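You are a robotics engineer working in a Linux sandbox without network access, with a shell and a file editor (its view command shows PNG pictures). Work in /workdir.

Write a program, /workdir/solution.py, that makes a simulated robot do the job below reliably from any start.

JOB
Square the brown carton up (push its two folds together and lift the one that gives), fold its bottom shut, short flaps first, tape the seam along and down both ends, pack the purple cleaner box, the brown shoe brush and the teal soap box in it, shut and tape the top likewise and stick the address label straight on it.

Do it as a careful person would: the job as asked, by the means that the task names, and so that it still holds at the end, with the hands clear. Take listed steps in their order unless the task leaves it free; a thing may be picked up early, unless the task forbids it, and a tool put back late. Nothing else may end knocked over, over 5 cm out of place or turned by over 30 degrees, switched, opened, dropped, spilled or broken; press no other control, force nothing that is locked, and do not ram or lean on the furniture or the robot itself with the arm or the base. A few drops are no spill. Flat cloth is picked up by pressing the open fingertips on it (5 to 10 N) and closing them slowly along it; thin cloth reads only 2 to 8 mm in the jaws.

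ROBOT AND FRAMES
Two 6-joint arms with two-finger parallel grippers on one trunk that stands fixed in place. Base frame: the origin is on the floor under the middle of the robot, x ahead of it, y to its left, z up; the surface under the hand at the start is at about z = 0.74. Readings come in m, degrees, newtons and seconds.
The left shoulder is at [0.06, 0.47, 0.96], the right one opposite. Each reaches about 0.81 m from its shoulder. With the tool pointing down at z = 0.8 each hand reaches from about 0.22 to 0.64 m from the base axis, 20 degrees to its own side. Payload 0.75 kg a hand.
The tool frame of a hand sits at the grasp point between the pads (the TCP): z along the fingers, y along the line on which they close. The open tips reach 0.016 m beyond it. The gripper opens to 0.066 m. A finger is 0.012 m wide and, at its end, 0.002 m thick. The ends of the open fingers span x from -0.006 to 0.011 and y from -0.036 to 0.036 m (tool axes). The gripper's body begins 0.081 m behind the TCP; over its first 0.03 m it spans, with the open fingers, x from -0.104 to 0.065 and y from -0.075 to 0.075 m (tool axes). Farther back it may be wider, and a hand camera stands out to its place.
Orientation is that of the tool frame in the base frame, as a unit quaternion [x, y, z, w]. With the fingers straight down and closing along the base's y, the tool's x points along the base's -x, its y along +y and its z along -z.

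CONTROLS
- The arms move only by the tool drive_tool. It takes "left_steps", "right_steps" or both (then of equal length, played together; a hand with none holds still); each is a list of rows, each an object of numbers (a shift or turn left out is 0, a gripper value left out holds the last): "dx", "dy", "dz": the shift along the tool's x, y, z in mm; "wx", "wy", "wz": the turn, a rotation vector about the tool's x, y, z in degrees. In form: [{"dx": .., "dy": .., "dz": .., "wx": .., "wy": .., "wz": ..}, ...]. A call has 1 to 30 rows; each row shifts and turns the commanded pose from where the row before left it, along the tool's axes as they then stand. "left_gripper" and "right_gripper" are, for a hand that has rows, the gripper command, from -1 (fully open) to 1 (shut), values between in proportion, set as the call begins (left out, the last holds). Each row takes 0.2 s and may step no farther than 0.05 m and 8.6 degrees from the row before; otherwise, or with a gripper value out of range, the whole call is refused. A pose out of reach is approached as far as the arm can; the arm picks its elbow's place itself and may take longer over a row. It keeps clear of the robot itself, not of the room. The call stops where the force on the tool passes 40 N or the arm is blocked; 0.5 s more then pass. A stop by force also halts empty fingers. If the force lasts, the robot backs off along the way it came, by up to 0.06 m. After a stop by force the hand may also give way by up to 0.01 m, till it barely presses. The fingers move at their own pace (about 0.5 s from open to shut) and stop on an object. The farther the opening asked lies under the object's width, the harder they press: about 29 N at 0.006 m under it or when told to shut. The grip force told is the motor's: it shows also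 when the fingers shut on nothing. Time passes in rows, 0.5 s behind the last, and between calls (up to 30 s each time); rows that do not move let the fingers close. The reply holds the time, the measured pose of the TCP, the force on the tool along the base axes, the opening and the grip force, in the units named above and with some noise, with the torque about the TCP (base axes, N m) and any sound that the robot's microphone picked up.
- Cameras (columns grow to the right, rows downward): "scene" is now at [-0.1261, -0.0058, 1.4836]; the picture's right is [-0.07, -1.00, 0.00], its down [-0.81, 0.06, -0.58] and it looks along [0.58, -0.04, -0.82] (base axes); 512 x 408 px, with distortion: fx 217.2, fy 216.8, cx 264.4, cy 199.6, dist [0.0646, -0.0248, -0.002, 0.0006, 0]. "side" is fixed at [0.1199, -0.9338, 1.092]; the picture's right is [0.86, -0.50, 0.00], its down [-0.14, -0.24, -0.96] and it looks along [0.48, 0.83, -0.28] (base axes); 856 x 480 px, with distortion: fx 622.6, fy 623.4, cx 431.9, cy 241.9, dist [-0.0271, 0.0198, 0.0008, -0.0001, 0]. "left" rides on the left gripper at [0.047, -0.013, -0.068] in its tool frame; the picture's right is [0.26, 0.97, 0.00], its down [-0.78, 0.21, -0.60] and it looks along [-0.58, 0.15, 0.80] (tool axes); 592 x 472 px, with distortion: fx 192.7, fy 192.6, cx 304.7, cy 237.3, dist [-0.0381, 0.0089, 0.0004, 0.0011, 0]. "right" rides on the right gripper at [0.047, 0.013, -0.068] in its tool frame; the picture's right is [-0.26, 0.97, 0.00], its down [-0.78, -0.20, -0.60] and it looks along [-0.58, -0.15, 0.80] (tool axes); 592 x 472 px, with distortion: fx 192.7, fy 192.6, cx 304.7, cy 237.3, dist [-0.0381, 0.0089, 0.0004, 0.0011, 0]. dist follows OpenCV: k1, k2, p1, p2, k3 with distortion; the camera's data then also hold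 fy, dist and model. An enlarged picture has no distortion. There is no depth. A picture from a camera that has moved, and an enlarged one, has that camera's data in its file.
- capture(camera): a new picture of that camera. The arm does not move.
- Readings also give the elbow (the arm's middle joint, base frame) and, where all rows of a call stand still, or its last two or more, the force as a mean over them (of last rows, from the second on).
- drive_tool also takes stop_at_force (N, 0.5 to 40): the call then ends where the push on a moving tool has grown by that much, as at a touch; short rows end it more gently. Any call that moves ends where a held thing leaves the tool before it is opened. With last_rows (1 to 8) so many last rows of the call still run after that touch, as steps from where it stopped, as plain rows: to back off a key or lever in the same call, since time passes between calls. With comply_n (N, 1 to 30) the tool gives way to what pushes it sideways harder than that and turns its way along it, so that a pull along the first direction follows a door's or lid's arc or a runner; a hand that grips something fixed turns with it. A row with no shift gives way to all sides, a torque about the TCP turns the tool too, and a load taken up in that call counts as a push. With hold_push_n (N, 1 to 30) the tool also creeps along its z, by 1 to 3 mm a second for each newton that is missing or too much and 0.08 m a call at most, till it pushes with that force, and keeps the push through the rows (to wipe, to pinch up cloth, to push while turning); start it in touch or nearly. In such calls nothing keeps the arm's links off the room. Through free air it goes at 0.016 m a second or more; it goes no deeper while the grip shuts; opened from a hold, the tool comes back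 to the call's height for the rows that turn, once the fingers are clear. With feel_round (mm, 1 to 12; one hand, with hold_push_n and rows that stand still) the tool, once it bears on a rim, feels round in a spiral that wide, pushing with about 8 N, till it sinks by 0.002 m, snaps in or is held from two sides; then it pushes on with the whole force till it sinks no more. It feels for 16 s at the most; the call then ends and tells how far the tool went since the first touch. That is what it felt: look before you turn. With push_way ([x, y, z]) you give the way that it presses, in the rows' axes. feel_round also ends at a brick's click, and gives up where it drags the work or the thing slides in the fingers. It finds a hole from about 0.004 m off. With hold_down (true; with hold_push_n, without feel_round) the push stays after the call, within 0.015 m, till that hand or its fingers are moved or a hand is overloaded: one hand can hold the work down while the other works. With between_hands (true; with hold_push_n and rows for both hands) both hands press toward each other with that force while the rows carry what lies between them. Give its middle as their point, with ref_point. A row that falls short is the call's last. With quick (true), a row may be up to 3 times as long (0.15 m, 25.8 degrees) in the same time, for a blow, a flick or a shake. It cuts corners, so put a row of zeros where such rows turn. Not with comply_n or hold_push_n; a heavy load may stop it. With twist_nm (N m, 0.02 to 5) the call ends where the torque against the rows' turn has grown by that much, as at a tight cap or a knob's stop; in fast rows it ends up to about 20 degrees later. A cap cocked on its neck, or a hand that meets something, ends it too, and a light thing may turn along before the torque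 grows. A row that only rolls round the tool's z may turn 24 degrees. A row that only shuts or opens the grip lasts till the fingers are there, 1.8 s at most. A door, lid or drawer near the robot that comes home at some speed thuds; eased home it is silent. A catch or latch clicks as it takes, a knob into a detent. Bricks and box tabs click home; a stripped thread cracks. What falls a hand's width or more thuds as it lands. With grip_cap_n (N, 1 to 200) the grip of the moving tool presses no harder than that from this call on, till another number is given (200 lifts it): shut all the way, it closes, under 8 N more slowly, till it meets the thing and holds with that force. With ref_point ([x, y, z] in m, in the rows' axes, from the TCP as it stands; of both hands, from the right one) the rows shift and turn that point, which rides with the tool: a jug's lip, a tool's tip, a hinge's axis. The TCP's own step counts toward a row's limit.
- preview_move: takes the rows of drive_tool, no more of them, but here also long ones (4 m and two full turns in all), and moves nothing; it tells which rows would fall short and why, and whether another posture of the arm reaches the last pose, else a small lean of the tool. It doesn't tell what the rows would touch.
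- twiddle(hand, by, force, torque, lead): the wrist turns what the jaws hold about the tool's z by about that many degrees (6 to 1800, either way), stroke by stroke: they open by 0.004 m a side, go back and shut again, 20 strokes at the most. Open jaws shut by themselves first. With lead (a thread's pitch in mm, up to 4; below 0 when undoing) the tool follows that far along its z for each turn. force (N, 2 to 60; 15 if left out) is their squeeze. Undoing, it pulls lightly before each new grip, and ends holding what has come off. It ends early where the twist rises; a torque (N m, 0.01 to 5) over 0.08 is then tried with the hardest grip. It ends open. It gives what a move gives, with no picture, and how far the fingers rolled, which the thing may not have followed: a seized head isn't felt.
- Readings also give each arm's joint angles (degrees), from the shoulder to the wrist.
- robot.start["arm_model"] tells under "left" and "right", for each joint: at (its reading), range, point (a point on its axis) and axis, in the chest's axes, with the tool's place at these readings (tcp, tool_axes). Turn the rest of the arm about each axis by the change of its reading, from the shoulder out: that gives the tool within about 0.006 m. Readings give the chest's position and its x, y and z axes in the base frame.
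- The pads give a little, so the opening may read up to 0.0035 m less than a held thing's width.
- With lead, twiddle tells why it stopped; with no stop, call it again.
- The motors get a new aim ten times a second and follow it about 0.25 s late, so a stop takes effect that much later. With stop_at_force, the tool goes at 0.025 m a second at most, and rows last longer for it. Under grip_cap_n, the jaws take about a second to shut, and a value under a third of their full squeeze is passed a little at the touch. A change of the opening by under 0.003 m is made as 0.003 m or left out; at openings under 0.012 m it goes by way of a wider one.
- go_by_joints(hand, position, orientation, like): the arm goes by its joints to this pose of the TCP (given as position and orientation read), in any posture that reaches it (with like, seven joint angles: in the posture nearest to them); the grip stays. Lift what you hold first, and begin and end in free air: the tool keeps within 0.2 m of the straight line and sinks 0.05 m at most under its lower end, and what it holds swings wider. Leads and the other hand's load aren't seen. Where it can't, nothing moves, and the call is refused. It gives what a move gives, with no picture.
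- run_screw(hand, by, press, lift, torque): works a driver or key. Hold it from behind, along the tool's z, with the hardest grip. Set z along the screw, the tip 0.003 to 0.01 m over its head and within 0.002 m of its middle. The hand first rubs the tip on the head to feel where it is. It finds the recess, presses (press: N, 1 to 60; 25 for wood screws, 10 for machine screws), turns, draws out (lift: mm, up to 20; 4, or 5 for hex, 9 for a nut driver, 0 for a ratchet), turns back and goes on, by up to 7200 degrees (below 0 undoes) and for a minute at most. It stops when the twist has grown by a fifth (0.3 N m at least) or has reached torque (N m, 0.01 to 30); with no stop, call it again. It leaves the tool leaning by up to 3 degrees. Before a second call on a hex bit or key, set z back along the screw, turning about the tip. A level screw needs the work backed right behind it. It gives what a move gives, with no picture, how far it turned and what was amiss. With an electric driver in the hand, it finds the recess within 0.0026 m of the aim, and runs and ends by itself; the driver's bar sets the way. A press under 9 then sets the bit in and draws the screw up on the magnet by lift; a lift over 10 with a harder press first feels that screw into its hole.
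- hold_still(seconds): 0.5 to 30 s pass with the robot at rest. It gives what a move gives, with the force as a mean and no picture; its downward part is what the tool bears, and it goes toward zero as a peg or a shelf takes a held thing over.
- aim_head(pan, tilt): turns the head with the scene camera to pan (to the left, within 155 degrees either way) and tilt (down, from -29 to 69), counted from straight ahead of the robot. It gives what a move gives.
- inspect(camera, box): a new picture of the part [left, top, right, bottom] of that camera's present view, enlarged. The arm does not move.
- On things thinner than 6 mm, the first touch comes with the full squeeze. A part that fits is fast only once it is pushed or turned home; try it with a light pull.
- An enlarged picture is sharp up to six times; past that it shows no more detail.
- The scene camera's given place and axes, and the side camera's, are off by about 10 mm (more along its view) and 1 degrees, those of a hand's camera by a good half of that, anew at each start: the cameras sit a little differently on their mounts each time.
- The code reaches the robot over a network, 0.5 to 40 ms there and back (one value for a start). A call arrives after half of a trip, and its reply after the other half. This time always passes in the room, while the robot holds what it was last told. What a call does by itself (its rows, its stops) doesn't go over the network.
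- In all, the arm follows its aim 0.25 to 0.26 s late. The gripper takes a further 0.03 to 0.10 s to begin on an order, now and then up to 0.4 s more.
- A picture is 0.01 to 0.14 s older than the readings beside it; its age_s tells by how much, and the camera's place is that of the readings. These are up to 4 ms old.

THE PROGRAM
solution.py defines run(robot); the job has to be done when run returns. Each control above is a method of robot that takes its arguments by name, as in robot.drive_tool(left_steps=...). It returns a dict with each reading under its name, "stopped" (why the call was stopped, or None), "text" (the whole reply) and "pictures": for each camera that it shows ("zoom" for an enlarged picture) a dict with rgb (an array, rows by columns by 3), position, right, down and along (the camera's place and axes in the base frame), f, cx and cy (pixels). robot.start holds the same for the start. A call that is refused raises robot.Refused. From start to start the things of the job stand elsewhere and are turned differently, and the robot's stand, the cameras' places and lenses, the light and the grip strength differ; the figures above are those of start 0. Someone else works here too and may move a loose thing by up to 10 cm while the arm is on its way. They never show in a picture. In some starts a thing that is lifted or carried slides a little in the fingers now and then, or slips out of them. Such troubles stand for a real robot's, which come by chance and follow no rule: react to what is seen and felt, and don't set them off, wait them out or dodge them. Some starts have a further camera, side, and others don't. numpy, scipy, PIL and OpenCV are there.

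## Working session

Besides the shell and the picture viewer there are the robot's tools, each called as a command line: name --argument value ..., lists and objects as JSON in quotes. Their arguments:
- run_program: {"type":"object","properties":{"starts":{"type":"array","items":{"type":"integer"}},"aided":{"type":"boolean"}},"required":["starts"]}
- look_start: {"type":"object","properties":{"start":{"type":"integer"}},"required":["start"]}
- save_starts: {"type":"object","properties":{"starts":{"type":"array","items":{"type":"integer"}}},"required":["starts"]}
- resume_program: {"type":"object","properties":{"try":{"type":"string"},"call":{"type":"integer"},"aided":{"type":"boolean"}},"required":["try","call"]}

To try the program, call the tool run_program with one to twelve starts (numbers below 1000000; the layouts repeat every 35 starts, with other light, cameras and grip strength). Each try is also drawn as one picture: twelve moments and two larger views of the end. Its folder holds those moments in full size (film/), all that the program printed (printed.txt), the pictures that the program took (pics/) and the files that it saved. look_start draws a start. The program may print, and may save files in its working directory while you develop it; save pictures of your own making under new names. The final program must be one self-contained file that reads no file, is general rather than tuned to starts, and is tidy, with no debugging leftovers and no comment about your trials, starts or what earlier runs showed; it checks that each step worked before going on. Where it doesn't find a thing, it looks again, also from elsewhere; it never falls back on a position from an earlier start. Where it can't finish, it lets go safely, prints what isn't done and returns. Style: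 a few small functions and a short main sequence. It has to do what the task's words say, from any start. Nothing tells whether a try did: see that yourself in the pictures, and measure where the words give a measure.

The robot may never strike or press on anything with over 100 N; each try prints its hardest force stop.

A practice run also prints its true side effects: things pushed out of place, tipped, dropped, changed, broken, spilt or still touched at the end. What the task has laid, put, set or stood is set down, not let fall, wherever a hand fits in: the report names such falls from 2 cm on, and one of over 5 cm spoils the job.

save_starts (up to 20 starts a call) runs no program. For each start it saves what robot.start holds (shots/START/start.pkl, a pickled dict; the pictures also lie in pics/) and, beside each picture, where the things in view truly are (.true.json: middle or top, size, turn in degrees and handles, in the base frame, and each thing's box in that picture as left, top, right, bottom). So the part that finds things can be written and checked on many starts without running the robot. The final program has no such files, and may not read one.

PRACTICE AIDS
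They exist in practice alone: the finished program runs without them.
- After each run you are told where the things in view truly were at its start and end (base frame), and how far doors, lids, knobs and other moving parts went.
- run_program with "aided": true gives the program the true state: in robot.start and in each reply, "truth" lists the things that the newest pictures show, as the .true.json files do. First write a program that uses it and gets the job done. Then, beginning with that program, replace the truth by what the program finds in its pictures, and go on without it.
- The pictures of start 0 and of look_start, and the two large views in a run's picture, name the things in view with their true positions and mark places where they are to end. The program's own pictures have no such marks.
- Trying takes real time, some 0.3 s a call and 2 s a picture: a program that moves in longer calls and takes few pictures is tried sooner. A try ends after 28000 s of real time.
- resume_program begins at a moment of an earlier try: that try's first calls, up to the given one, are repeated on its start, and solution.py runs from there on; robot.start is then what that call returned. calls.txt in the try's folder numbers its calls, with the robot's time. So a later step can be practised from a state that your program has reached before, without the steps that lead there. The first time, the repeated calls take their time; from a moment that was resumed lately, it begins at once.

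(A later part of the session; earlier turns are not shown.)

run_program --starts '[2108,2121,2123,2100,2126,2118,2141,2147,2159,2163,2167,2169]'

```text
start 2108: the program ran to its end; ended at 884 s after 642 calls; force stops 0; side effects: none; picture: runs/105_start2108/film.png
truly, at the start (base frame, m): brown carton middle [0.456, -0.091, 0.742], turned -116.0 degrees; purple cleaner box middle [0.308, 0.15, 0.761], turned -91.0 degrees; brown carton inside top [0.421, -0.074, 0.818], turned -116.0 degrees; brown shoe brush middle [0.376, 0.128, 0.756], turned -94.0 degrees; teal soap box middle [0.45, 0.195, 0.754], turned -84.0 degrees; address label middle [0.552, 0.175, 0.815], turned -75.0 degrees; brown carton back bottom flap middle [0.314, -0.188, 0.751], turned to 0.0 degrees (shut 90.0, open 0.0); brown carton front bottom flap middle [0.381, -0.054, 0.742], turned to 0.0 degrees (shut 90.0, open 0.0); brown carton left bottom flap middle [0.4, -0.024, 0.748], turned to 0.0 degrees (shut 90.0, open 0.0); brown carton right bottom flap middle [0.302, -0.222, 0.744], turned to -0.0 degrees (shut 90.0, open 0.0); brown carton back wall middle [0.39, -0.226, 0.751], turned to 178.0 degrees (shut 90.0, open 0.0); label feeder middle [0.589, 0.184, 0.777], turned -75.0 degrees; brown carton left wall middle [0.472, -0.06, 0.748], turned to 2.0 degrees (shut 90.0, open 0.0); brown carton back top flap middle [0.465, -0.263, 0.751], turned to 0.0 degrees (shut 90.0, open 0.0); brown carton front top flap middle [0.531, -0.129, 0.742], turned to 0.0 degrees (shut 90.0, open 0.0); brown carton left top flap middle [0.544, -0.096, 0.748], turned to 0.0 degrees (shut 90.0, open 0.0)
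truly, at the end (base frame, m): brown carton middle [0.395, -0.168, 0.787], turned 163.0 degrees; purple cleaner box middle [0.402, -0.139, 0.768], turned -16.0 degrees; brown carton inside top [0.418, -0.095, 0.748], turned 163.0 degrees; brown shoe brush middle [0.378, -0.063, 0.764], turned -17.0 degrees; teal soap box middle [0.482, -0.096, 0.761], turned -16.0 degrees; address label middle [0.408, -0.129, 0.835], turned -106.0 degrees; brown carton front top flap middle [0.406, -0.131, 0.833], turned to 89.8 degrees (shut 90.0, open 0.0); yellow knob middle [0.313, -0.582, 0.75], turned 90.0 degrees; red tape gun middle [0.494, -0.405, 0.769], turned 17.0 degrees; brown carton right top flap middle [0.347, -0.072, 0.829], turned to 89.9 degrees (shut 90.0, open 0.0); folded teal t-shirt middle [0.428, 0.513, 0.771], turned -89.0 degrees; brown carton left top flap middle [0.488, -0.116, 0.829], turned to 89.9 degrees (shut 90.0, open 0.0); red toe brush middle [0.404, -0.635, 0.786], turned -90.0 degrees; brown carton right wall middle [0.31, -0.061, 0.787], turned to 89.6 degrees (shut 90.0, open 0.0); brown carton front bottom flap middle [0.406, -0.131, 0.742], turned to 90.0 degrees (shut 90.0, open 0.0); brown carton back top flap middle [0.428, -0.057, 0.833], turned to 90.2 degrees (shut 90.0, open 0.0)
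truly, parts that move: brown carton back bottom flap turns from 90 (shut) to 0 (open) degrees: 0 at the start, -0.8 to 91.4 on the way, 90 at the end; brown carton front bottom flap turns from 90 (shut) to 0 (open) degrees: 0 at the start, -1.6 to 91.3 on the way, 90 at the end; brown carton left bottom flap turns from 90 (shut) to 0 (open) degrees: 0 at the start, -8.4 to 158.7 on the way, 89.7 at the end; brown carton right bottom flap turns from 90 (shut) to 0 (open) degrees: -0 at the start, -10.5 to 158.1 on the way, 89.7 at the end; brown carton back wall turns from 90 (shut) to 0 (open) degrees: 178 at the start, 45 to 178 on the way, 90.4 at the end; brown carton left wall turns from 90 (shut) to 0 (open) degrees: 2 at the start, 2 to 135 on the way, 89.6 at the end; brown carton back top flap turns from 90 (shut) to 0 (open) degrees: 0 at the start, -86.7 to 90.3 on the way, 90.2 at the end; brown carton front top flap turns from 90 (shut) to 0 (open) degrees: 0 at the start, -90.7 to 90.3 on the way, 89.8 at the end

start 2121: the program ran to its end; ended at 963 s after 698 calls; force stops 0; side effects: none; picture: runs/105_start2121/film.png
truly, at the start (base frame, m): brown carton middle [0.416, -0.056, 0.742], turned -104.0 degrees; purple cleaner box middle [0.285, 0.131, 0.761], turned 86.0 degrees; brown carton inside top [0.377, -0.046, 0.818], turned -104.0 degrees; brown shoe brush middle [0.441, 0.234, 0.756], turned 113.0 degrees; teal soap box middle [0.432, 0.114, 0.754], turned -93.0 degrees; address label middle [0.546, 0.143, 0.815], turned -108.0 degrees; brown carton back bottom flap middle [0.298, -0.181, 0.751], turned to 0.0 degrees (shut 90.0, open 0.0); brown carton front bottom flap middle [0.334, -0.035, 0.742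], turned to 0.0 degrees (shut 90.0, open 0.0); brown carton left bottom flap middle [0.346, -0.002, 0.748], turned to 0.0 degrees (shut 90.0, open 0.0); brown carton back wall middle [0.379, -0.201, 0.751], turned to 178.0 degrees (shut 90.0, open 0.0); brown carton left wall middle [0.424, -0.022, 0.748], turned to 2.0 degrees (shut 90.0, open 0.0); label feeder middle [0.582, 0.132, 0.777], turned -108.0 degrees; folded teal t-shirt middle [0.428, 0.463, 0.771], turned -89.0 degrees; brown carton left top flap middle [0.502, -0.041, 0.748], turned to 0.0 degrees (shut 90.0, open 0.0); brown carton back top flap middle [0.461, -0.221, 0.751], turned to 0.0 degrees (shut 90.0, open 0.0); brown carton front top flap middle [0.497, -0.076, 0.742], turned to 0.0 degrees (shut 90.0, open 0.0)
truly, at the end (base frame, m): brown carton middle [0.398, -0.12, 0.787], turned 167.0 degrees; purple cleaner box middle [0.408, -0.09, 0.768], turned 169.0 degrees; brown carton inside top [0.414, -0.046, 0.748], turned 167.0 degrees; brown shoe brush middle [0.374, -0.017, 0.764], turned -15.0 degrees; teal soap box middle [0.487, -0.042, 0.761], turned -13.0 degrees; address label middle [0.407, -0.083, 0.836], turned -102.0 degrees; red tape gun middle [0.432, -0.446, 0.769], turned 12.0 degrees; folded teal t-shirt middle [0.428, 0.463, 0.771], turned -89.0 degrees; brown carton front top flap middle [0.406, -0.083, 0.833], turned to 89.8 degrees (shut 90.0, open 0.0); folded teal t-shirt middle [0.431, 0.467, 0.75], turned -91.0 degrees; brown carton right top flap middle [0.341, -0.029, 0.829], turned to 89.8 degrees (shut 90.0, open 0.0); brown carton back top flap middle [0.42, -0.007, 0.833], turned to 90.2 degrees (shut 90.0, open 0.0); brown carton back wall middle [0.429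, 0.03, 0.787], turned to 91.1 degrees (shut 90.0, open 0.0); brown carton right wall middle [0.304, -0.021, 0.787], turned to 88.9 degrees (shut 90.0, open 0.0); yellow knob middle [0.313, -0.632, 0.75], turned 90.0 degrees; brown carton left top flap middle [0.485, -0.062, 0.829], turned to 89.8 degrees (shut 90.0, open 0.0)
truly, parts that move: brown carton back bottom flap turns from 90 (shut) to 0 (open) degrees: 0 at the start, -0.7 to 90.5 on the way, 90 at the end; brown carton front bottom flap turns from 90 (shut) to 0 (open) degrees: 0 at the start, -0.9 to 90.6 on the way, 90 at the end; brown carton left bottom flap turns from 90 (shut) to 0 (open) degrees: 0 at the start, -9.8 to 158.8 on the way, 89.7 at the end; brown carton back wall turns from 90 (shut) to 0 (open) degrees: 178 at the start, 45 to 178 on the way, 91.1 at the end; brown carton left wall turns from 90 (shut) to 0 (open) degrees: 2 at the start, 2 to 135 on the way, 88.9 at the end; brown carton left top flap turns from 90 (shut) to 0 (open) degrees: 0 at the start, 0 to 120.5 on the way, 89.8 at the end; brown carton back top flap turns from 90 (shut) to 0 (open) degrees: 0 at the start, -87.1 to 90.3 on the way, 90.2 at the end; brown carton front top flap turns from 90 (shut) to 0 (open) degrees: 0 at the start, -84.4 to 90.3 on the way, 89.8 at the end
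park: the jaws did not close on the thing

start 2123: the program ran to its end; ended at 941 s after 696 calls; force stops 1, the hardest at 40 N; side effects: none; picture: runs/105_start2123/film.png
truly, at the start (base frame, m): brown carton middle [0.441, -0.161, 0.742], turned -123.0 degrees; purple cleaner box middle [0.291, 0.064, 0.761], turned 94.0 degrees; brown carton inside top [0.408, -0.139, 0.818], turned -123.0 degrees; brown shoe brush middle [0.358, 0.087, 0.756], turned -84.0 degrees; teal soap box middle [0.446, 0.093, 0.754], turned -95.0 degrees; address label middle [0.547, 0.098, 0.815], turned -111.0 degrees; brown carton back bottom flap middle [0.29, -0.241, 0.751], turned to 0.0 degrees (shut 90.0, open 0.0); brown carton back wall middle [0.36, -0.287, 0.751], turned to 178.0 degrees (shut 90.0, open 0.0); brown carton front bottom flap middle [0.371, -0.115, 0.742], turned to 0.0 degrees (shut 90.0, open 0.0); brown carton left bottom flap middle [0.393, -0.088, 0.748], turned to 0.0 degrees (shut 90.0, open 0.0); brown carton left wall middle [0.46, -0.131, 0.748], turned to 2.0 degrees (shut 90.0, open 0.0); brown carton right bottom flap middle [0.274, -0.273, 0.744], turned to -0.0 degrees (shut 90.0, open 0.0); brown carton back top flap middle [0.431, -0.332, 0.751], turned to 0.0 degrees (shut 90.0, open 0.0); brown carton front top flap middle [0.512, -0.206, 0.742], turned to 0.0 degrees (shut 90.0, open 0.0); brown carton left top flap middle [0.527, -0.174, 0.748], turned to 0.0 degrees (shut 90.0, open 0.0); label feeder middle [0.583, 0.084, 0.777], turned -111.0 degrees
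truly, at the end (base frame, m): brown carton middle [0.414, -0.146, 0.787], turned 166.0 degrees; purple cleaner box middle [0.425, -0.118, 0.768], turned 165.0 degrees; brown carton inside top [0.432, -0.071, 0.748], turned 166.0 degrees; brown shoe brush middle [0.392, -0.04, 0.764], turned -14.0 degrees; teal soap box middle [0.494, -0.071, 0.761], turned -15.0 degrees; address label middle [0.424, -0.103, 0.835], turned -104.0 degrees; folded teal t-shirt middle [0.429, 0.41, 0.771], turned -88.0 degrees; folded teal t-shirt middle [0.431, 0.419, 0.75], turned -91.0 degrees; brown carton front top flap middle [0.423, -0.109, 0.833], turned to 89.8 degrees (shut 90.0, open 0.0); brown carton right top flap middle [0.361, -0.053, 0.829], turned to 89.7 degrees (shut 90.0, open 0.0); brown carton back top flap middle [0.441, -0.034, 0.833], turned to 90.1 degrees (shut 90.0, open 0.0); red tape gun middle [0.502, -0.559, 0.769], turned 33.0 degrees; brown carton back wall middle [0.451, 0.003, 0.787], turned to 90.3 degrees (shut 90.0, open 0.0); brown carton right wall middle [0.324, -0.044, 0.787], turned to 89.7 degrees (shut 90.0, open 0.0); brown carton left top flap middle [0.504, -0.089, 0.829], turned to 89.7 degrees (shut 90.0, open 0.0); brown carton front bottom flap middle [0.423, -0.109, 0.742], turned to 90.0 degrees (shut 90.0, open 0.0)
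truly, parts that move: brown carton back bottom flap turns from 90 (shut) to 0 (open) degrees: 0 at the start, -0.4 to 90.7 on the way, 90 at the end; brown carton back wall turns from 90 (shut) to 0 (open) degrees: 178 at the start, 45 to 178 on the way, 90.3 at the end; brown carton front bottom flap turns from 90 (shut) to 0 (open) degrees: 0 at the start, -1.3 to 90.7 on the way, 90 at the end; brown carton left bottom flap turns from 90 (shut) to 0 (open) degrees: 0 at the start, -7.9 to 158.8 on the way, 89.7 at the end; brown carton left wall turns from 90 (shut) to 0 (open) degrees: 2 at the start, 2 to 135 on the way, 89.7 at the end; brown carton right bottom flap turns from 90 (shut) to 0 (open) degrees: -0 at the start, -6.9 to 158.8 on the way, 89.7 at the end; brown carton back top flap turns from 90 (shut) to 0 (open) degrees: 0 at the start, -88.2 to 90.3 on the way, 90.1 at the end; brown carton front top flap turns from 90 (shut) to 0 (open) degrees: 0 at the start, -86.8 to 90.3 on the way, 89.8 at the end
pack: stopped in row 1 (left hand): the force on the tool passed its limit at 40 N (the re
seal_top: stopped in row 2 (right hand): the held thing left the tool; the commanded pose 
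While letting go: stopped in row 1 (right hand): the held thing left the tool; the command

start 2100: the program ran to its end; ended at 1510 s after 1085 calls; force stops 1, the hardest at 47 N; side effects: none; picture: runs/105_start2100/film.png
truly, at the start (base frame, m): purple cleaner box middle [0.281, -0.059, 0.761], turned -85.0 degrees; brown carton inside top [0.478, -0.213, 0.818], turned -77.0 degrees; brown shoe brush middle [0.365, 0.099, 0.756], turned -15.0 degrees; teal soap box middle [0.4, -0.028, 0.754], turned -51.0 degrees; address label middle [0.6, 0.016, 0.815], turned -89.0 degrees; brown carton left bottom flap middle [0.431, -0.188, 0.748], turned to 0.0 degrees (shut 90.0, open 0.0); brown carton front bottom flap middle [0.435, -0.223, 0.742], turned to 0.0 degrees (shut 90.0, open 0.0); brown carton back bottom flap middle [0.469, -0.369, 0.751], turned to 0.0 degrees (shut 90.0, open 0.0); brown carton left wall middle [0.509, -0.17, 0.748], turned to 2.0 degrees (shut 90.0, open 0.0); brown carton right bottom flap middle [0.481, -0.403, 0.744], turned to -0.0 degrees (shut 90.0, open 0.0); brown carton back wall middle [0.551, -0.35, 0.751], turned to 178.0 degrees (shut 90.0, open 0.0); brown carton right wall middle [0.559, -0.385, 0.744], turned to 2.0 degrees (shut 90.0, open 0.0); brown carton left top flap middle [0.587, -0.152, 0.748], turned to 0.0 degrees (shut 90.0, open 0.0); brown carton front top flap middle [0.598, -0.185, 0.742], turned to 0.0 degrees (shut 90.0, open 0.0); brown carton back top flap middle [0.632, -0.331, 0.751], turned to 0.0 degrees (shut 90.0, open 0.0); brown carton right top flap middle [0.636, -0.366, 0.744], turned to -0.0 degrees (shut 90.0, open 0.0)
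truly, at the end (base frame, m): brown carton middle [0.338, -0.128, 0.787], turned 160.0 degrees; purple cleaner box middle [0.345, -0.104, 0.768], turned -22.0 degrees; brown carton inside top [0.364, -0.056, 0.748], turned 160.0 degrees; brown shoe brush middle [0.324, -0.025, 0.764], turned -21.0 degrees; teal soap box middle [0.418, -0.064, 0.761], turned -19.0 degrees; address label middle [0.349, -0.09, 0.836], turned -108.0 degrees; folded teal t-shirt middle [0.428, 0.363, 0.771], turned -89.0 degrees; folded teal t-shirt middle [0.431, 0.367, 0.75], turned -91.0 degrees; brown carton front top flap middle [0.351, -0.092, 0.833], turned to 89.5 degrees (shut 90.0, open 0.0); brown carton left top flap middle [0.432, -0.082, 0.829], turned to 89.7 degrees (shut 90.0, open 0.0); brown carton right top flap middle [0.294, -0.029, 0.829], turned to 89.7 degrees (shut 90.0, open 0.0); brown carton back top flap middle [0.375, -0.019, 0.834], turned to 89.1 degrees (shut 90.0, open 0.0); brown carton back wall middle [0.388, 0.017, 0.787], turned to 91.2 degrees (shut 90.0, open 0.0); brown carton right wall middle [0.258, -0.017, 0.787], turned to 88.8 degrees (shut 90.0, open 0.0); brown carton front bottom flap middle [0.351, -0.092, 0.742], turned to 90.0 degrees (shut 90.0, open 0.0); red tape gun middle [0.469, -0.577, 0.769], turned 11.0 degrees
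truly, parts that move: brown carton left bottom flap turns from 90 (shut) to 0 (open) degrees: 0 at the start, -6.6 to 158.5 on the way, 89.7 at the end; brown carton front bottom flap turns from 90 (shut) to 0 (open) degrees: 0 at the start, -1.4 to 90.6 on the way, 90 at the end; brown carton back bottom flap turns from 90 (shut) to 0 (open) degrees: 0 at the start, -1.4 to 91 on the way, 90 at the end; brown carton left wall turns from 90 (shut) to 0 (open) degrees: 2 at the start, 2 to 135 on the way, 88.8 at the end; brown carton right bottom flap turns from 90 (shut) to 0 (open) degrees: -0 at the start, -11.8 to 158.9 on the way, 89.7 at the end; brown carton back wall turns from 90 (shut) to 0 (open) degrees: 178 at the start, 45 to 178 on the way, 91.2 at the end; brown carton right wall turns from 90 (shut) to 0 (open) degrees: 2 at the start, 2 to 135 on the way, 88.8 at the end; brown carton left top flap turns from 90 (shut) to 0 (open) degrees: 0 at the start, 0 to 120.5 on the way, 89.7 at the end
seal_bottom: tape is missing on the seam
pack: stopped in row 6 (left hand): the held thing left the tool; the commanded pose is no
seal_top: stopped in row 1 (right hand): the force on the tool passed its limit at 47 N (t
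seal_top: tape is missing on the seam
seal_top: tape is missing on the seam
seal_top: tape is missing on the seam

start 2126: the program ran to its end; ended at 924 s after 652 calls; force stops 0; side effects: none; picture: runs/105_start2126/film.png
truly, at the start (base frame, m): brown carton middle [0.507, -0.104, 0.742], turned -96.0 degrees; purple cleaner box middle [0.339, 0.146, 0.761], turned 82.0 degrees; brown carton inside top [0.467, -0.1, 0.818], turned -96.0 degrees; brown shoe brush middle [0.408, 0.107, 0.756], turned 89.0 degrees; teal soap box middle [0.486, 0.123, 0.754], turned -96.0 degrees; address label middle [0.59, 0.159, 0.815], turned -111.0 degrees; label feeder middle [0.625, 0.146, 0.777], turned -111.0 degrees; brown carton front bottom flap middle [0.423, -0.095, 0.742], turned to 0.0 degrees (shut 90.0, open 0.0); brown carton left bottom flap middle [0.431, -0.061, 0.748], turned to 0.0 degrees (shut 90.0, open 0.0); folded teal t-shirt middle [0.478, 0.463, 0.771], turned -89.0 degrees; brown carton back bottom flap middle [0.407, -0.244, 0.751], turned to 0.0 degrees (shut 90.0, open 0.0); folded teal t-shirt middle [0.481, 0.467, 0.75], turned -91.0 degrees; brown carton left wall middle [0.51, -0.069, 0.748], turned to 2.0 degrees (shut 90.0, open 0.0); brown carton back wall middle [0.491, -0.253, 0.751], turned to 178.0 degrees (shut 90.0, open 0.0); brown carton left top flap middle [0.59, -0.078, 0.748], turned to 0.0 degrees (shut 90.0, open 0.0)
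truly, at the end (base frame, m): brown carton middle [0.425, -0.115, 0.787], turned 168.0 degrees; purple cleaner box middle [0.437, -0.091, 0.768], turned 170.0 degrees; brown carton inside top [0.442, -0.04, 0.748], turned 168.0 degrees; brown shoe brush middle [0.403, -0.013, 0.764], turned 169.0 degrees; teal soap box middle [0.503, -0.035, 0.761], turned 169.0 degrees; address label middle [0.432, -0.075, 0.836], turned -101.0 degrees; brown carton right top flap middle [0.37, -0.024, 0.829], turned to 89.8 degrees (shut 90.0, open 0.0); folded teal t-shirt middle [0.478, 0.463, 0.771], turned -89.0 degrees; brown carton front top flap middle [0.434, -0.078, 0.833], turned to 89.8 degrees (shut 90.0, open 0.0); red tape gun middle [0.51, -0.464, 0.769], turned 20.0 degrees; brown carton back top flap middle [0.45, -0.002, 0.833], turned to 90.2 degrees (shut 90.0, open 0.0); brown carton right wall middle [0.332, -0.016, 0.787], turned to 89.9 degrees (shut 90.0, open 0.0); brown carton back wall middle [0.458, 0.035, 0.787], turned to 90.1 degrees (shut 90.0, open 0.0); folded teal t-shirt middle [0.481, 0.467, 0.75], turned -91.0 degrees; yellow knob middle [0.363, -0.632, 0.75], turned 90.0 degrees; brown carton right bottom flap middle [0.37, -0.024, 0.745], turned to 89.7 degrees (shut 90.0, open 0.0)
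truly, parts that move: brown carton front bottom flap turns from 90 (shut) to 0 (open) degrees: 0 at the start, -1.4 to 91.9 on the way, 90 at the end; brown carton left bottom flap turns from 90 (shut) to 0 (open) degrees: 0 at the start, -8.7 to 159.2 on the way, 89.7 at the end; brown carton back bottom flap turns from 90 (shut) to 0 (open) degrees: 0 at the start, -0.4 to 91.9 on the way, 90 at the end; brown carton left wall turns from 90 (shut) to 0 (open) degrees: 2 at the start, 2 to 135 on the way, 89.9 at the end; brown carton back wall turns from 90 (shut) to 0 (open) degrees: 178 at the start, 45 to 178 on the way, 90.1 at the end; brown carton left top flap turns from 90 (shut) to 0 (open) degrees: 0 at the start, 0 to 118.5 on the way, 89.8 at the end; brown carton right bottom flap turns from 90 (shut) to 0 (open) degrees: -0 at the start, -10 to 158.7 on the way, 89.7 at the end; brown carton back top flap turns from 90 (shut) to 0 (open) degrees: 0 at the start, -88.5 to 90.3 on the way, 90.2 at the end

start 2118: the program ran to its end; ended at 1092 s after 812 calls; force stops 1, the hardest at 40 N; side effects: none; picture: runs/105_start2118/film.png
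truly, at the start (base frame, m): brown carton middle [0.396, -0.125, 0.742], turned -82.0 degrees; purple cleaner box middle [0.293, 0.104, 0.761], turned -81.0 degrees; brown carton inside top [0.357, -0.131, 0.818], turned -82.0 degrees; brown shoe brush middle [0.371, 0.085, 0.756], turned -92.0 degrees; teal soap box middle [0.457, 0.179, 0.754], turned 92.0 degrees; address label middle [0.544, 0.152, 0.815], turned -91.0 degrees; label feeder middle [0.582, 0.152, 0.777], turned -91.0 degrees; brown carton left bottom flap middle [0.312, -0.102, 0.748], turned to 0.0 degrees (shut 90.0, open 0.0); brown carton front bottom flap middle [0.313, -0.137, 0.742], turned to 0.0 degrees (shut 90.0, open 0.0); brown carton left wall middle [0.391, -0.091, 0.748], turned to 2.0 degrees (shut 90.0, open 0.0); brown carton back bottom flap middle [0.334, -0.285, 0.751], turned to 0.0 degrees (shut 90.0, open 0.0); brown carton left top flap middle [0.47, -0.079, 0.748], turned to 0.0 degrees (shut 90.0, open 0.0); brown carton back wall middle [0.417, -0.274, 0.751], turned to 178.0 degrees (shut 90.0, open 0.0); brown carton right bottom flap middle [0.343, -0.32, 0.744], turned to -0.0 degrees (shut 90.0, open 0.0); brown carton front top flap middle [0.479, -0.114, 0.742], turned to 0.0 degrees (shut 90.0, open 0.0); brown carton right wall middle [0.422, -0.309, 0.744], turned to 2.0 degrees (shut 90.0, open 0.0)
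truly, at the end (base frame, m): brown carton middle [0.413, -0.145, 0.787], turned 168.0 degrees; purple cleaner box middle [0.422, -0.116, 0.768], turned -12.0 degrees; brown carton inside top [0.43, -0.07, 0.748], turned 168.0 degrees; brown shoe brush middle [0.39, -0.046, 0.764], turned -14.0 degrees; teal soap box middle [0.501, -0.07, 0.761], turned 169.0 degrees; address label middle [0.424, -0.105, 0.835], turned -101.0 degrees; red tape gun middle [0.432, -0.455, 0.769], turned 13.0 degrees; brown carton front top flap middle [0.421, -0.107, 0.833], turned to 89.8 degrees (shut 90.0, open 0.0); folded teal t-shirt middle [0.428, 0.463, 0.771], turned -89.0 degrees; folded teal t-shirt middle [0.431, 0.467, 0.75], turned -91.0 degrees; brown carton right top flap middle [0.357, -0.053, 0.829], turned to 89.7 degrees (shut 90.0, open 0.0); yellow knob middle [0.313, -0.632, 0.75], turned 90.0 degrees; brown carton right wall middle [0.319, -0.045, 0.787], turned to 89.0 degrees (shut 90.0, open 0.0); brown carton back top flap middle [0.435, -0.031, 0.833], turned to 90.0 degrees (shut 90.0, open 0.0); brown carton back wall middle [0.444, 0.006, 0.787], turned to 91.0 degrees (shut 90.0, open 0.0); brown carton left top flap middle [0.5, -0.086, 0.829], turned to 89.7 degrees (shut 90.0, open 0.0)
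truly, parts that move: brown carton left bottom flap turns from 90 (shut) to 0 (open) degrees: 0 at the start, -5.4 to 159.1 on the way, 89.7 at the end; brown carton front bottom flap turns from 90 (shut) to 0 (open) degrees: 0 at the start, -1.5 to 90.5 on the way, 90 at the end; brown carton left wall turns from 90 (shut) to 0 (open) degrees: 2 at the start, 2 to 135 on the way, 89 at the end; brown carton back bottom flap turns from 90 (shut) to 0 (open) degrees: 0 at the start, -2.1 to 90.5 on the way, 90 at the end; brown carton left top flap turns from 90 (shut) to 0 (open) degrees: 0 at the start, 0 to 117.7 on the way, 89.7 at the end; brown carton back wall turns from 90 (shut) to 0 (open) degrees: 178 at the start, 45 to 178 on the way, 91 at the end; brown carton right bottom flap turns from 90 (shut) to 0 (open) degrees: -0 at the start, -5.1 to 158.6 on the way, 89.7 at the end; brown carton front top flap turns from 90 (shut) to 0 (open) degrees: 0 at the start, -84.8 to 90.3 on the way, 89.8 at the end
square_up: stopped in row 2 (right hand): the force on the tool passed its limit at 40 N (
seal_bottom: tape is missing on the far end

start 2141: the program ran to its end; ended at 196 s after 166 calls; force stops 0; side effects: none; picture: runs/105_start2141/film.png
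truly, at the start (base frame, m): brown carton middle [0.504, -0.121, 0.742], turned -90.0 degrees; purple cleaner box middle [0.422, 0.077, 0.761], turned 90.0 degrees; brown carton inside top [0.464, -0.121, 0.818], turned -90.0 degrees; brown shoe brush middle [0.489, 0.113, 0.756], turned -91.0 degrees; teal soap box middle [0.555, 0.1, 0.754], turned -94.0 degrees; address label middle [0.619, 0.081, 0.815], turned -90.0 degrees; brown carton back bottom flap middle [0.419, -0.271, 0.751], turned to 0.0 degrees (shut 90.0, open 0.0); brown carton back wall middle [0.503, -0.271, 0.751], turned to 178.0 degrees (shut 90.0, open 0.0); brown carton front bottom flap middle [0.42, -0.121, 0.742], turned to 0.0 degrees (shut 90.0, open 0.0); brown carton left bottom flap middle [0.424, -0.086, 0.748], turned to 0.0 degrees (shut 90.0, open 0.0); brown carton left wall middle [0.504, -0.086, 0.748], turned to 2.0 degrees (shut 90.0, open 0.0); brown carton back top flap middle [0.587, -0.272, 0.751], turned to 0.0 degrees (shut 90.0, open 0.0); brown carton front top flap middle [0.588, -0.122, 0.742], turned to 0.0 degrees (shut 90.0, open 0.0); brown carton left top flap middle [0.584, -0.087, 0.748], turned to 0.0 degrees (shut 90.0, open 0.0); red tape gun middle [0.579, -0.501, 0.769], turned 23.0 degrees; label feeder middle [0.657, 0.082, 0.777], turned -90.0 degrees
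truly, at the end (base frame, m): brown carton middle [0.504, -0.121, 0.742], turned -90.0 degrees; purple cleaner box middle [0.433, 0.069, 0.761], turned 92.0 degrees; brown carton inside top [0.464, -0.121, 0.818], turned -90.0 degrees; brown shoe brush middle [0.489, 0.113, 0.756], turned -91.0 degrees; teal soap box middle [0.555, 0.1, 0.754], turned -94.0 degrees; address label middle [0.619, 0.081, 0.815], turned -90.0 degrees; brown carton right bottom flap middle [0.423, -0.306, 0.744], turned to -0.0 degrees (shut 90.0, open 0.0); brown carton back bottom flap middle [0.419, -0.271, 0.751], turned to 0.0 degrees (shut 90.0, open 0.0); brown carton back wall middle [0.503, -0.271, 0.751], turned to 178.0 degrees (shut 90.0, open 0.0); folded teal t-shirt middle [0.528, 0.413, 0.771], turned -89.0 degrees; brown carton front bottom flap middle [0.42, -0.121, 0.742], turned to 0.0 degrees (shut 90.0, open 0.0); folded teal t-shirt middle [0.531, 0.417, 0.75], turned -91.0 degrees; brown carton left bottom flap middle [0.424, -0.086, 0.748], turned to 0.0 degrees (shut 90.0, open 0.0); brown carton back top flap middle [0.587, -0.272, 0.751], turned to 0.0 degrees (shut 90.0, open 0.0); red tape gun middle [0.579, -0.501, 0.769], turned 23.0 degrees; yellow knob middle [0.413, -0.682, 0.75], turned 90.0 degrees
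truly, parts that move: brown carton back bottom flap turns from 90 (shut) to 0 (open) degrees: 0 at the start, 0 to 0 on the way, 0 at the end; brown carton back wall turns from 90 (shut) to 0 (open) degrees: 178 at the start, 178 to 178 on the way, 178 at the end; brown carton front bottom flap turns from 90 (shut) to 0 (open) degrees: 0 at the start, 0 to 0 on the way, 0 at the end; brown carton left bottom flap turns from 90 (shut) to 0 (open) degrees: 0 at the start, 0 to 0 on the way, 0 at the end; brown carton left wall turns from 90 (shut) to 0 (open) degrees: 2 at the start, 2 to 2 on the way, 2 at the end; brown carton back top flap turns from 90 (shut) to 0 (open) degrees: 0 at the start, 0 to 0 on the way, 0 at the end; brown carton front top flap turns from 90 (shut) to 0 (open) degrees: 0 at the start, 0 to 0 on the way, 0 at the end; brown carton left top flap turns from 90 (shut) to 0 (open) degrees: 0 at the start, 0 to 0 on the way, 0 at the end
survey: the soap box is not to be seen
park: a finger has come down on the cleaner box
park: a finger has come down on the cleaner box
park: a finger has come down on the cleaner box
park: a finger has come down on the cleaner box
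park: a finger has come down on the cleaner box
park: a finger has come down on the cleaner box
Not done: clear the work place; square the carton up; stand it on its top flaps; fold the

start 2147: the program ran to its end; ended at 671 s after 508 calls; force stops 0; side effects: sc sole1 tipped; sc knob1 tipped; sc knob0 was pushed out of place; sc knob1 was pushed out of place; sc sole1 was pushed out of place; picture: runs/105_start2147/film.png
truly, at the start (base frame, m): purple cleaner box middle [0.339, 0.135, 0.761], turned -111.0 degrees; brown carton inside top [0.448, -0.095, 0.818], turned -90.0 degrees; brown shoe brush middle [0.431, 0.13, 0.756], turned -93.0 degrees; teal soap box middle [0.503, 0.12, 0.754], turned -95.0 degrees; address label middle [0.586, 0.13, 0.815], turned -90.0 degrees; brown carton back bottom flap middle [0.404, -0.245, 0.751], turned to 0.0 degrees (shut 90.0, open 0.0); brown carton front bottom flap middle [0.404, -0.095, 0.742], turned to 0.0 degrees (shut 90.0, open 0.0); brown carton left bottom flap middle [0.408, -0.06, 0.748], turned to 0.0 degrees (shut 90.0, open 0.0); brown carton back wall middle [0.488, -0.245, 0.751], turned to 178.0 degrees (shut 90.0, open 0.0); brown carton left wall middle [0.488, -0.06, 0.748], turned to 2.0 degrees (shut 90.0, open 0.0); brown carton back top flap middle [0.572, -0.245, 0.751], turned to 0.0 degrees (shut 90.0, open 0.0); brown carton front top flap middle [0.572, -0.095, 0.742], turned to 0.0 degrees (shut 90.0, open 0.0); brown carton left top flap middle [0.568, -0.06, 0.748], turned to 0.0 degrees (shut 90.0, open 0.0); red tape gun middle [0.497, -0.476, 0.769], turned 10.0 degrees; label feeder middle [0.624, 0.13, 0.777], turned -90.0 degrees
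truly, at the end (base frame, m): brown carton middle [0.375, -0.122, 0.787], turned 171.0 degrees; purple cleaner box middle [0.377, -0.092, 0.768], turned -8.0 degrees; brown carton inside top [0.388, -0.046, 0.748], turned 171.0 degrees; brown shoe brush middle [0.341, -0.027, 0.764], turned -7.0 degrees; teal soap box middle [0.446, -0.044, 0.761], turned -9.0 degrees; address label middle [0.586, 0.13, 0.815], turned -90.0 degrees; brown carton front top flap middle [0.371, -0.15, 0.859], turned to -47.4 degrees (shut 90.0, open 0.0); brown carton back top flap middle [0.398, 0.055, 0.862], turned to -40.4 degrees (shut 90.0, open 0.0); brown carton right top flap middle [0.308, -0.032, 0.847], turned to 62.8 degrees (shut 90.0, open 0.0); folded teal t-shirt middle [0.478, 0.463, 0.771], turned -89.0 degrees; brown carton back wall middle [0.394, 0.03, 0.787], turned to 92.5 degrees (shut 90.0, open 0.0); brown carton left top flap middle [0.459, -0.06, 0.841], turned to 71.2 degrees (shut 90.0, open 0.0); folded teal t-shirt middle [0.481, 0.467, 0.75], turned -91.0 degrees; brown carton right wall middle [0.274, -0.027, 0.787], turned to 87.5 degrees (shut 90.0, open 0.0); red tape gun middle [0.526, -0.58, 0.767], turned 176.0 degrees; brown carton front bottom flap middle [0.382, -0.084, 0.742], turned to 90.0 degrees (shut 90.0, open 0.0)
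truly, parts that move: brown carton back bottom flap turns from 90 (shut) to 0 (open) degrees: 0 at the start, -1.5 to 90.5 on the way, 90.1 at the end; brown carton front bottom flap turns from 90 (shut) to 0 (open) degrees: 0 at the start, -1 to 90.5 on the way, 90 at the end; brown carton left bottom flap turns from 90 (shut) to 0 (open) degrees: 0 at the start, -9.9 to 158 on the way, 89.8 at the end; brown carton back wall turns from 90 (shut) to 0 (open) degrees: 178 at the start, 45 to 178 on the way, 92.5 at the end; brown carton left wall turns from 90 (shut) to 0 (open) degrees: 2 at the start, 2 to 135 on the way, 87.5 at the end; brown carton back top flap turns from 90 (shut) to 0 (open) degrees: 0 at the start, -74.5 to 8.8 on the way, -40.4 at the end; brown carton front top flap turns from 90 (shut) to 0 (open) degrees: 0 at the start, -87 to 2.7 on the way, -47.4 at the end; brown carton left top flap turns from 90 (shut) to 0 (open) degrees: 0 at the start, 0 to 120.6 on the way, 71.2 at the end
seal_bottom: stopped in row 28 (right hand): the held thing left the tool; the commanded p
seal_top: the tape gun is not to be seen
seal_top: the tape gun is not to be seen
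seal_top: the tape gun is not to be seen
seal_top: the tape gun is not to be seen
seal_top: the tape gun is not to be seen
seal_top: the tape gun is not to be seen
Not done: shut and tape the top; take the label; stick it on; press it down

start 2159: the program ran to its end; ended at 918 s after 633 calls; force stops 0; side effects: none; picture: runs/105_start2159/film.png
truly, at the start (base frame, m): brown carton middle [0.488, -0.095, 0.742], turned -90.0 degrees; purple cleaner box middle [0.358, 0.135, 0.761], turned -88.0 degrees; brown carton inside top [0.448, -0.095, 0.818], turned -90.0 degrees; brown shoe brush middle [0.417, 0.094, 0.756], turned 91.0 degrees; teal soap box middle [0.495, 0.154, 0.754], turned 94.0 degrees; address label middle [0.586, 0.13, 0.815], turned -90.0 degrees; brown carton left bottom flap middle [0.408, -0.06, 0.748], turned to 0.0 degrees (shut 90.0, open 0.0); label feeder middle [0.624, 0.13, 0.777], turned -90.0 degrees; brown carton left wall middle [0.488, -0.06, 0.748], turned to 2.0 degrees (shut 90.0, open 0.0); brown carton front bottom flap middle [0.404, -0.095, 0.742], turned to 0.0 degrees (shut 90.0, open 0.0); brown carton left top flap middle [0.568, -0.06, 0.748], turned to 0.0 degrees (shut 90.0, open 0.0); brown carton front top flap middle [0.572, -0.095, 0.742], turned to 0.0 degrees (shut 90.0, open 0.0); brown carton back bottom flap middle [0.404, -0.245, 0.751], turned to 0.0 degrees (shut 90.0, open 0.0); folded teal t-shirt middle [0.478, 0.463, 0.771], turned -89.0 degrees; folded teal t-shirt middle [0.481, 0.467, 0.75], turned -91.0 degrees; brown carton back wall middle [0.488, -0.245, 0.751], turned to 178.0 degrees (shut 90.0, open 0.0)
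truly, at the end (base frame, m): brown carton middle [0.415, -0.104, 0.787], turned 169.0 degrees; purple cleaner box middle [0.424, -0.08, 0.768], turned -9.0 degrees; brown carton inside top [0.43, -0.029, 0.748], turned 169.0 degrees; brown shoe brush middle [0.388, -0.004, 0.764], turned 170.0 degrees; teal soap box middle [0.49, -0.025, 0.761], turned 171.0 degrees; address label middle [0.424, -0.066, 0.835], turned -99.0 degrees; brown carton right top flap middle [0.357, -0.015, 0.829], turned to 89.8 degrees (shut 90.0, open 0.0); brown carton back top flap middle [0.435, 0.009, 0.833], turned to 90.2 degrees (shut 90.0, open 0.0); folded teal t-shirt middle [0.478, 0.463, 0.771], turned -89.0 degrees; brown carton back wall middle [0.442, 0.047, 0.787], turned to 90.7 degrees (shut 90.0, open 0.0); brown carton right wall middle [0.319, -0.008, 0.787], turned to 89.3 degrees (shut 90.0, open 0.0); red tape gun middle [0.495, -0.477, 0.769], turned 12.0 degrees; brown carton front top flap middle [0.423, -0.067, 0.833], turned to 89.9 degrees (shut 90.0, open 0.0); folded teal t-shirt middle [0.481, 0.467, 0.75], turned -91.0 degrees; yellow knob middle [0.363, -0.632, 0.75], turned 90.0 degrees; brown carton right bottom flap middle [0.357, -0.015, 0.745], turned to 89.7 degrees (shut 90.0, open 0.0)
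truly, parts that move: brown carton left bottom flap turns from 90 (shut) to 0 (open) degrees: 0 at the start, -9.7 to 158.6 on the way, 89.7 at the end; brown carton left wall turns from 90 (shut) to 0 (open) degrees: 2 at the start, 2 to 135 on the way, 89.3 at the end; brown carton front bottom flap turns from 90 (shut) to 0 (open) degrees: 0 at the start, -0.4 to 90.7 on the way, 90 at the end; brown carton left top flap turns from 90 (shut) to 0 (open) degrees: 0 at the start, 0 to 117.9 on the way, 89.8 at the end; brown carton front top flap turns from 90 (shut) to 0 (open) degrees: 0 at the start, -85.4 to 90.3 on the way, 89.9 at the end; brown carton back bottom flap turns from 90 (shut) to 0 (open) degrees: 0 at the start, -1.1 to 90.9 on the way, 90 at the end; brown carton back wall turns from 90 (shut) to 0 (open) degrees: 178 at the start, 45 to 178 on the way, 90.7 at the end; brown carton right bottom flap turns from 90 (shut) to 0 (open) degrees: -0 at the start, -9.6 to 159 on the way, 89.7 at the end
park: the jaws did not close on the thing

start 2163: the program ran to its end; ended at 887 s after 620 calls; force stops 0; side effects: none; picture: runs/105_start2163/film.png
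truly, at the start (base frame, m): purple cleaner box middle [0.32, 0.111, 0.761], turned 95.0 degrees; brown carton inside top [0.448, -0.195, 0.818], turned -90.0 degrees; brown shoe brush middle [0.413, 0.121, 0.756], turned 126.0 degrees; teal soap box middle [0.502, 0.067, 0.754], turned 90.0 degrees; address label middle [0.586, 0.03, 0.815], turned -90.0 degrees; brown carton back bottom flap middle [0.404, -0.345, 0.751], turned to 0.0 degrees (shut 90.0, open 0.0); brown carton front bottom flap middle [0.404, -0.195, 0.742], turned to 0.0 degrees (shut 90.0, open 0.0); brown carton left bottom flap middle [0.408, -0.16, 0.748], turned to 0.0 degrees (shut 90.0, open 0.0); brown carton back wall middle [0.488, -0.345, 0.751], turned to 178.0 degrees (shut 90.0, open 0.0); brown carton right bottom flap middle [0.408, -0.38, 0.744], turned to -0.0 degrees (shut 90.0, open 0.0); brown carton left wall middle [0.488, -0.16, 0.748], turned to 2.0 degrees (shut 90.0, open 0.0); brown carton right wall middle [0.488, -0.38, 0.744], turned to 2.0 degrees (shut 90.0, open 0.0); brown carton back top flap middle [0.572, -0.345, 0.751], turned to 0.0 degrees (shut 90.0, open 0.0); brown carton front top flap middle [0.572, -0.195, 0.742], turned to 0.0 degrees (shut 90.0, open 0.0); brown carton left top flap middle [0.568, -0.16, 0.748], turned to 0.0 degrees (shut 90.0, open 0.0); brown carton right top flap middle [0.568, -0.38, 0.744], turned to -0.0 degrees (shut 90.0, open 0.0)
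truly, at the end (base frame, m): brown carton middle [0.407, -0.122, 0.787], turned 162.0 degrees; purple cleaner box middle [0.416, -0.093, 0.768], turned 163.0 degrees; brown carton inside top [0.43, -0.049, 0.748], turned 162.0 degrees; brown shoe brush middle [0.391, -0.018, 0.764], turned 161.0 degrees; teal soap box middle [0.494, -0.052, 0.761], turned 164.0 degrees; address label middle [0.419, -0.085, 0.835], turned -106.0 degrees; folded teal t-shirt middle [0.478, 0.363, 0.771], turned -89.0 degrees; folded teal t-shirt middle [0.481, 0.367, 0.75], turned -91.0 degrees; brown carton front top flap middle [0.418, -0.086, 0.833], turned to 89.8 degrees (shut 90.0, open 0.0); brown carton right top flap middle [0.359, -0.026, 0.829], turned to 89.8 degrees (shut 90.0, open 0.0); brown carton right wall middle [0.322, -0.015, 0.787], turned to 88.8 degrees (shut 90.0, open 0.0); brown carton back top flap middle [0.439, -0.012, 0.833], turned to 90.1 degrees (shut 90.0, open 0.0); brown carton back wall middle [0.451, 0.025, 0.787], turned to 91.2 degrees (shut 90.0, open 0.0); red tape gun middle [0.499, -0.568, 0.769], turned 8.0 degrees; brown carton left top flap middle [0.499, -0.072, 0.829], turned to 89.8 degrees (shut 90.0, open 0.0); brown carton right bottom flap middle [0.359, -0.026, 0.745], turned to 89.7 degrees (shut 90.0, open 0.0)
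truly, parts that move: brown carton back bottom flap turns from 90 (shut) to 0 (open) degrees: 0 at the start, -0.1 to 90.6 on the way, 90 at the end; brown carton front bottom flap turns from 90 (shut) to 0 (open) degrees: 0 at the start, -1.6 to 90.6 on the way, 90 at the end; brown carton left bottom flap turns from 90 (shut) to 0 (open) degrees: 0 at the start, -8.6 to 159.3 on the way, 89.7 at the end; brown carton back wall turns from 90 (shut) to 0 (open) degrees: 178 at the start, 45 to 178 on the way, 91.2 at the end; brown carton right bottom flap turns from 90 (shut) to 0 (open) degrees: -0 at the start, -10 to 158.9 on the way, 89.7 at the end; brown carton left wall turns from 90 (shut) to 0 (open) degrees: 2 at the start, 2 to 135 on the way, 88.8 at the end; brown carton right wall turns from 90 (shut) to 0 (open) degrees: 2 at the start, 2 to 135 on the way, 88.8 at the end; brown carton back top flap turns from 90 (shut) to 0 (open) degrees: 0 at the start, -83.4 to 90.3 on the way, 90.1 at the end

start 2167: the program ran to its end; ended at 941 s after 665 calls; force stops 0; side effects: none; picture: runs/105_start2167/film.png
truly, at the start (base frame, m): brown carton middle [0.473, -0.229, 0.742], turned -80.0 degrees; purple cleaner box middle [0.36, 0.002, 0.761], turned -83.0 degrees; brown carton inside top [0.434, -0.235, 0.818], turned -80.0 degrees; brown shoe brush middle [0.497, 0.109, 0.756], turned 62.0 degrees; teal soap box middle [0.479, -0.026, 0.754], turned 96.0 degrees; address label middle [0.608, 0.058, 0.815], turned -103.0 degrees; brown carton left bottom flap middle [0.388, -0.207, 0.748], turned to 0.0 degrees (shut 90.0, open 0.0); brown carton front bottom flap middle [0.39, -0.243, 0.742], turned to 0.0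 degrees (shut 90.0, open 0.0); brown carton left wall middle [0.467, -0.194, 0.748], turned to 2.0 degrees (shut 90.0, open 0.0); brown carton back bottom flap middle [0.415, -0.39, 0.751], turned to 0.0 degrees (shut 90.0, open 0.0); brown carton back wall middle [0.498, -0.376, 0.751], turned to 178.0 degrees (shut 90.0, open 0.0); brown carton left top flap middle [0.545, -0.181, 0.748], turned to 0.0 degrees (shut 90.0, open 0.0); brown carton front top flap middle [0.555, -0.214, 0.742], turned to 0.0 degrees (shut 90.0, open 0.0); brown carton right bottom flap middle [0.425, -0.424, 0.744], turned to -0.0 degrees (shut 90.0, open 0.0); brown carton right wall middle [0.504, -0.411, 0.744], turned to 2.0 degrees (shut 90.0, open 0.0); brown carton back top flap middle [0.58, -0.362, 0.751], turned to 0.0 degrees (shut 90.0, open 0.0)
truly, at the end (base frame, m): brown carton middle [0.408, -0.136, 0.787], turned 163.0 degrees; purple cleaner box middle [0.414, -0.105, 0.768], turned -17.0 degrees; brown carton inside top [0.431, -0.062, 0.748], turned 163.0 degrees; brown shoe brush middle [0.387, -0.031, 0.764], turned 162.0 degrees; teal soap box middle [0.491, -0.066, 0.761], turned 163.0 degrees; address label middle [0.419, -0.1, 0.836], turned -105.0 degrees; folded teal t-shirt middle [0.478, 0.363, 0.771], turned -89.0 degrees; folded teal t-shirt middle [0.481, 0.367, 0.75], turned -91.0 degrees; brown carton front top flap middle [0.419, -0.099, 0.833], turned to 89.4 degrees (shut 90.0, open 0.0); brown carton right top flap middle [0.36, -0.041, 0.829], turned to 89.9 degrees (shut 90.0, open 0.0); brown carton right wall middle [0.324, -0.029, 0.787], turned to 89.9 degrees (shut 90.0, open 0.0); brown carton back top flap middle [0.442, -0.025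, 0.833], turned to 90.2 degrees (shut 90.0, open 0.0); brown carton back wall middle [0.453, 0.011, 0.787], turned to 90.1 degrees (shut 90.0, open 0.0); brown carton left top flap middle [0.501, -0.084, 0.829], turned to 89.9 degrees (shut 90.0, open 0.0); brown carton front bottom flap middle [0.419, -0.099, 0.742], turned to 90.0 degrees (shut 90.0, open 0.0); red tape gun middle [0.501, -0.595, 0.769], turned 9.0 degrees
truly, parts that move: brown carton left bottom flap turns from 90 (shut) to 0 (open) degrees: 0 at the start, -7.4 to 158.8 on the way, 89.7 at the end; brown carton front bottom flap turns from 90 (shut) to 0 (open) degrees: 0 at the start, -2.2 to 90.9 on the way, 90 at the end; brown carton left wall turns from 90 (shut) to 0 (open) degrees: 2 at the start, 2 to 135 on the way, 89.9 at the end; brown carton back bottom flap turns from 90 (shut) to 0 (open) degrees: 0 at the start, -1.5 to 91.1 on the way, 90 at the end; brown carton back wall turns from 90 (shut) to 0 (open) degrees: 178 at the start, 45 to 178 on the way, 90.1 at the end; brown carton left top flap turns from 90 (shut) to 0 (open) degrees: 0 at the start, 0 to 118.6 on the way, 89.9 at the end; brown carton front top flap turns from 90 (shut) to 0 (open) degrees: 0 at the start, -90.4 to 90.3 on the way, 89.4 at the end; brown carton right bottom flap turns from 90 (shut) to 0 (open) degrees: -0 at the start, -9.1 to 158.5 on the way, 89.7 at the end

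start 2169: the program ran to its end; ended at 907 s after 672 calls; force stops 0; side effects: none; picture: runs/105_start2169/film.png
truly, at the start (base frame, m): brown carton middle [0.395, -0.144, 0.742], turned -84.0 degrees; purple cleaner box middle [0.298, 0.086, 0.761], turned -78.0 degrees; brown carton inside top [0.356, -0.149, 0.818], turned -84.0 degrees; brown shoe brush middle [0.404, 0.103, 0.756], turned -91.0 degrees; teal soap box middle [0.474, 0.051, 0.754], turned -91.0 degrees; address label middle [0.563, -0.019, 0.815], turned -88.0 degrees; brown carton front bottom flap middle [0.312, -0.154, 0.742], turned to 0.0 degrees (shut 90.0, open 0.0); brown carton left bottom flap middle [0.312, -0.118, 0.748], turned to 0.0 degrees (shut 90.0, open 0.0); brown carton back wall middle [0.412, -0.293, 0.751], turned to 178.0 degrees (shut 90.0, open 0.0); brown carton left wall middle [0.391, -0.11, 0.748], turned to 2.0 degrees (shut 90.0, open 0.0); brown carton back bottom flap middle [0.328, -0.303, 0.751], turned to 0.0 degrees (shut 90.0, open 0.0); brown carton right bottom flap middle [0.336, -0.337, 0.744], turned to -0.0 degrees (shut 90.0, open 0.0); brown carton right wall middle [0.416, -0.329, 0.744], turned to 2.0 degrees (shut 90.0, open 0.0); brown carton front top flap middle [0.478, -0.135, 0.742], turned to 0.0 degrees (shut 90.0, open 0.0); brown carton left top flap middle [0.47, -0.101, 0.748], turned to 0.0 degrees (shut 90.0, open 0.0); brown carton back top flap middle [0.495, -0.284, 0.751], turned to 0.0 degrees (shut 90.0, open 0.0)
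truly, at the end (base frame, m): brown carton middle [0.386, -0.179, 0.787], turned 157.0 degrees; purple cleaner box middle [0.404, -0.153, 0.768], turned -25.0 degrees; brown carton inside top [0.416, -0.108, 0.748], turned 157.0 degrees; brown shoe brush middle [0.386, -0.073, 0.763], turned -22.0 degrees; teal soap box middle [0.477, -0.115, 0.761], turned 158.0 degrees; address label middle [0.401, -0.143, 0.836], turned -111.0 degrees; brown carton front top flap middle [0.401, -0.144, 0.833], turned to 89.8 degrees (shut 90.0, open 0.0); folded teal t-shirt middle [0.428, 0.413, 0.771], turned -89.0 degrees; folded teal t-shirt middle [0.431, 0.417, 0.75], turned -91.0 degrees; brown carton right top flap middle [0.347, -0.078, 0.829], turned to 89.8 degrees (shut 90.0, open 0.0); red tape gun middle [0.357, -0.614, 0.767], turned 164.0 degrees; brown carton left top flap middle [0.482, -0.137, 0.829], turned to 89.8 degrees (shut 90.0, open 0.0); brown carton back top flap middle [0.428, -0.071, 0.833], turned to 90.2 degrees (shut 90.0, open 0.0); brown carton front bottom flap middle [0.401, -0.144, 0.742], turned to 90.0 degrees (shut 90.0, open 0.0); brown carton right wall middle [0.312, -0.064, 0.787], turned to 88.7 degrees (shut 90.0, open 0.0); brown carton left wall middle [0.518, -0.151, 0.787], turned to 88.7 degrees (shut 90.0, open 0.0)
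truly, parts that move: brown carton front bottom flap turns from 90 (shut) to 0 (open) degrees: 0 at the start, -1.9 to 90.6 on the way, 90 at the end; brown carton left bottom flap turns from 90 (shut) to 0 (open) degrees: 0 at the start, -8.4 to 159 on the way, 89.7 at the end; brown carton back wall turns from 90 (shut) to 0 (open) degrees: 178 at the start, 45 to 178 on the way, 91.3 at the end; brown carton left wall turns from 90 (shut) to 0 (open) degrees: 2 at the start, 2 to 135 on the way, 88.7 at the end; brown carton back bottom flap turns from 90 (shut) to 0 (open) degrees: 0 at the start, -1 to 90.6 on the way, 90 at the end; brown carton right bottom flap turns from 90 (shut) to 0 (open) degrees: -0 at the start, -10 to 158.8 on the way, 89.7 at the end; brown carton right wall turns from 90 (shut) to 0 (open) degrees: 2 at the start, 2 to 135 on the way, 88.7 at the end; brown carton front top flap turns from 90 (shut) to 0 (open) degrees: 0 at the start, -84.5 to 90.3 on the way, 89.8 at the end
park: stopped in row 6 (left hand): the held thing left the tool; the commanded pose is no
seal_top: stopped in row 22 (right hand): the held thing left the tool; the commanded pose
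```

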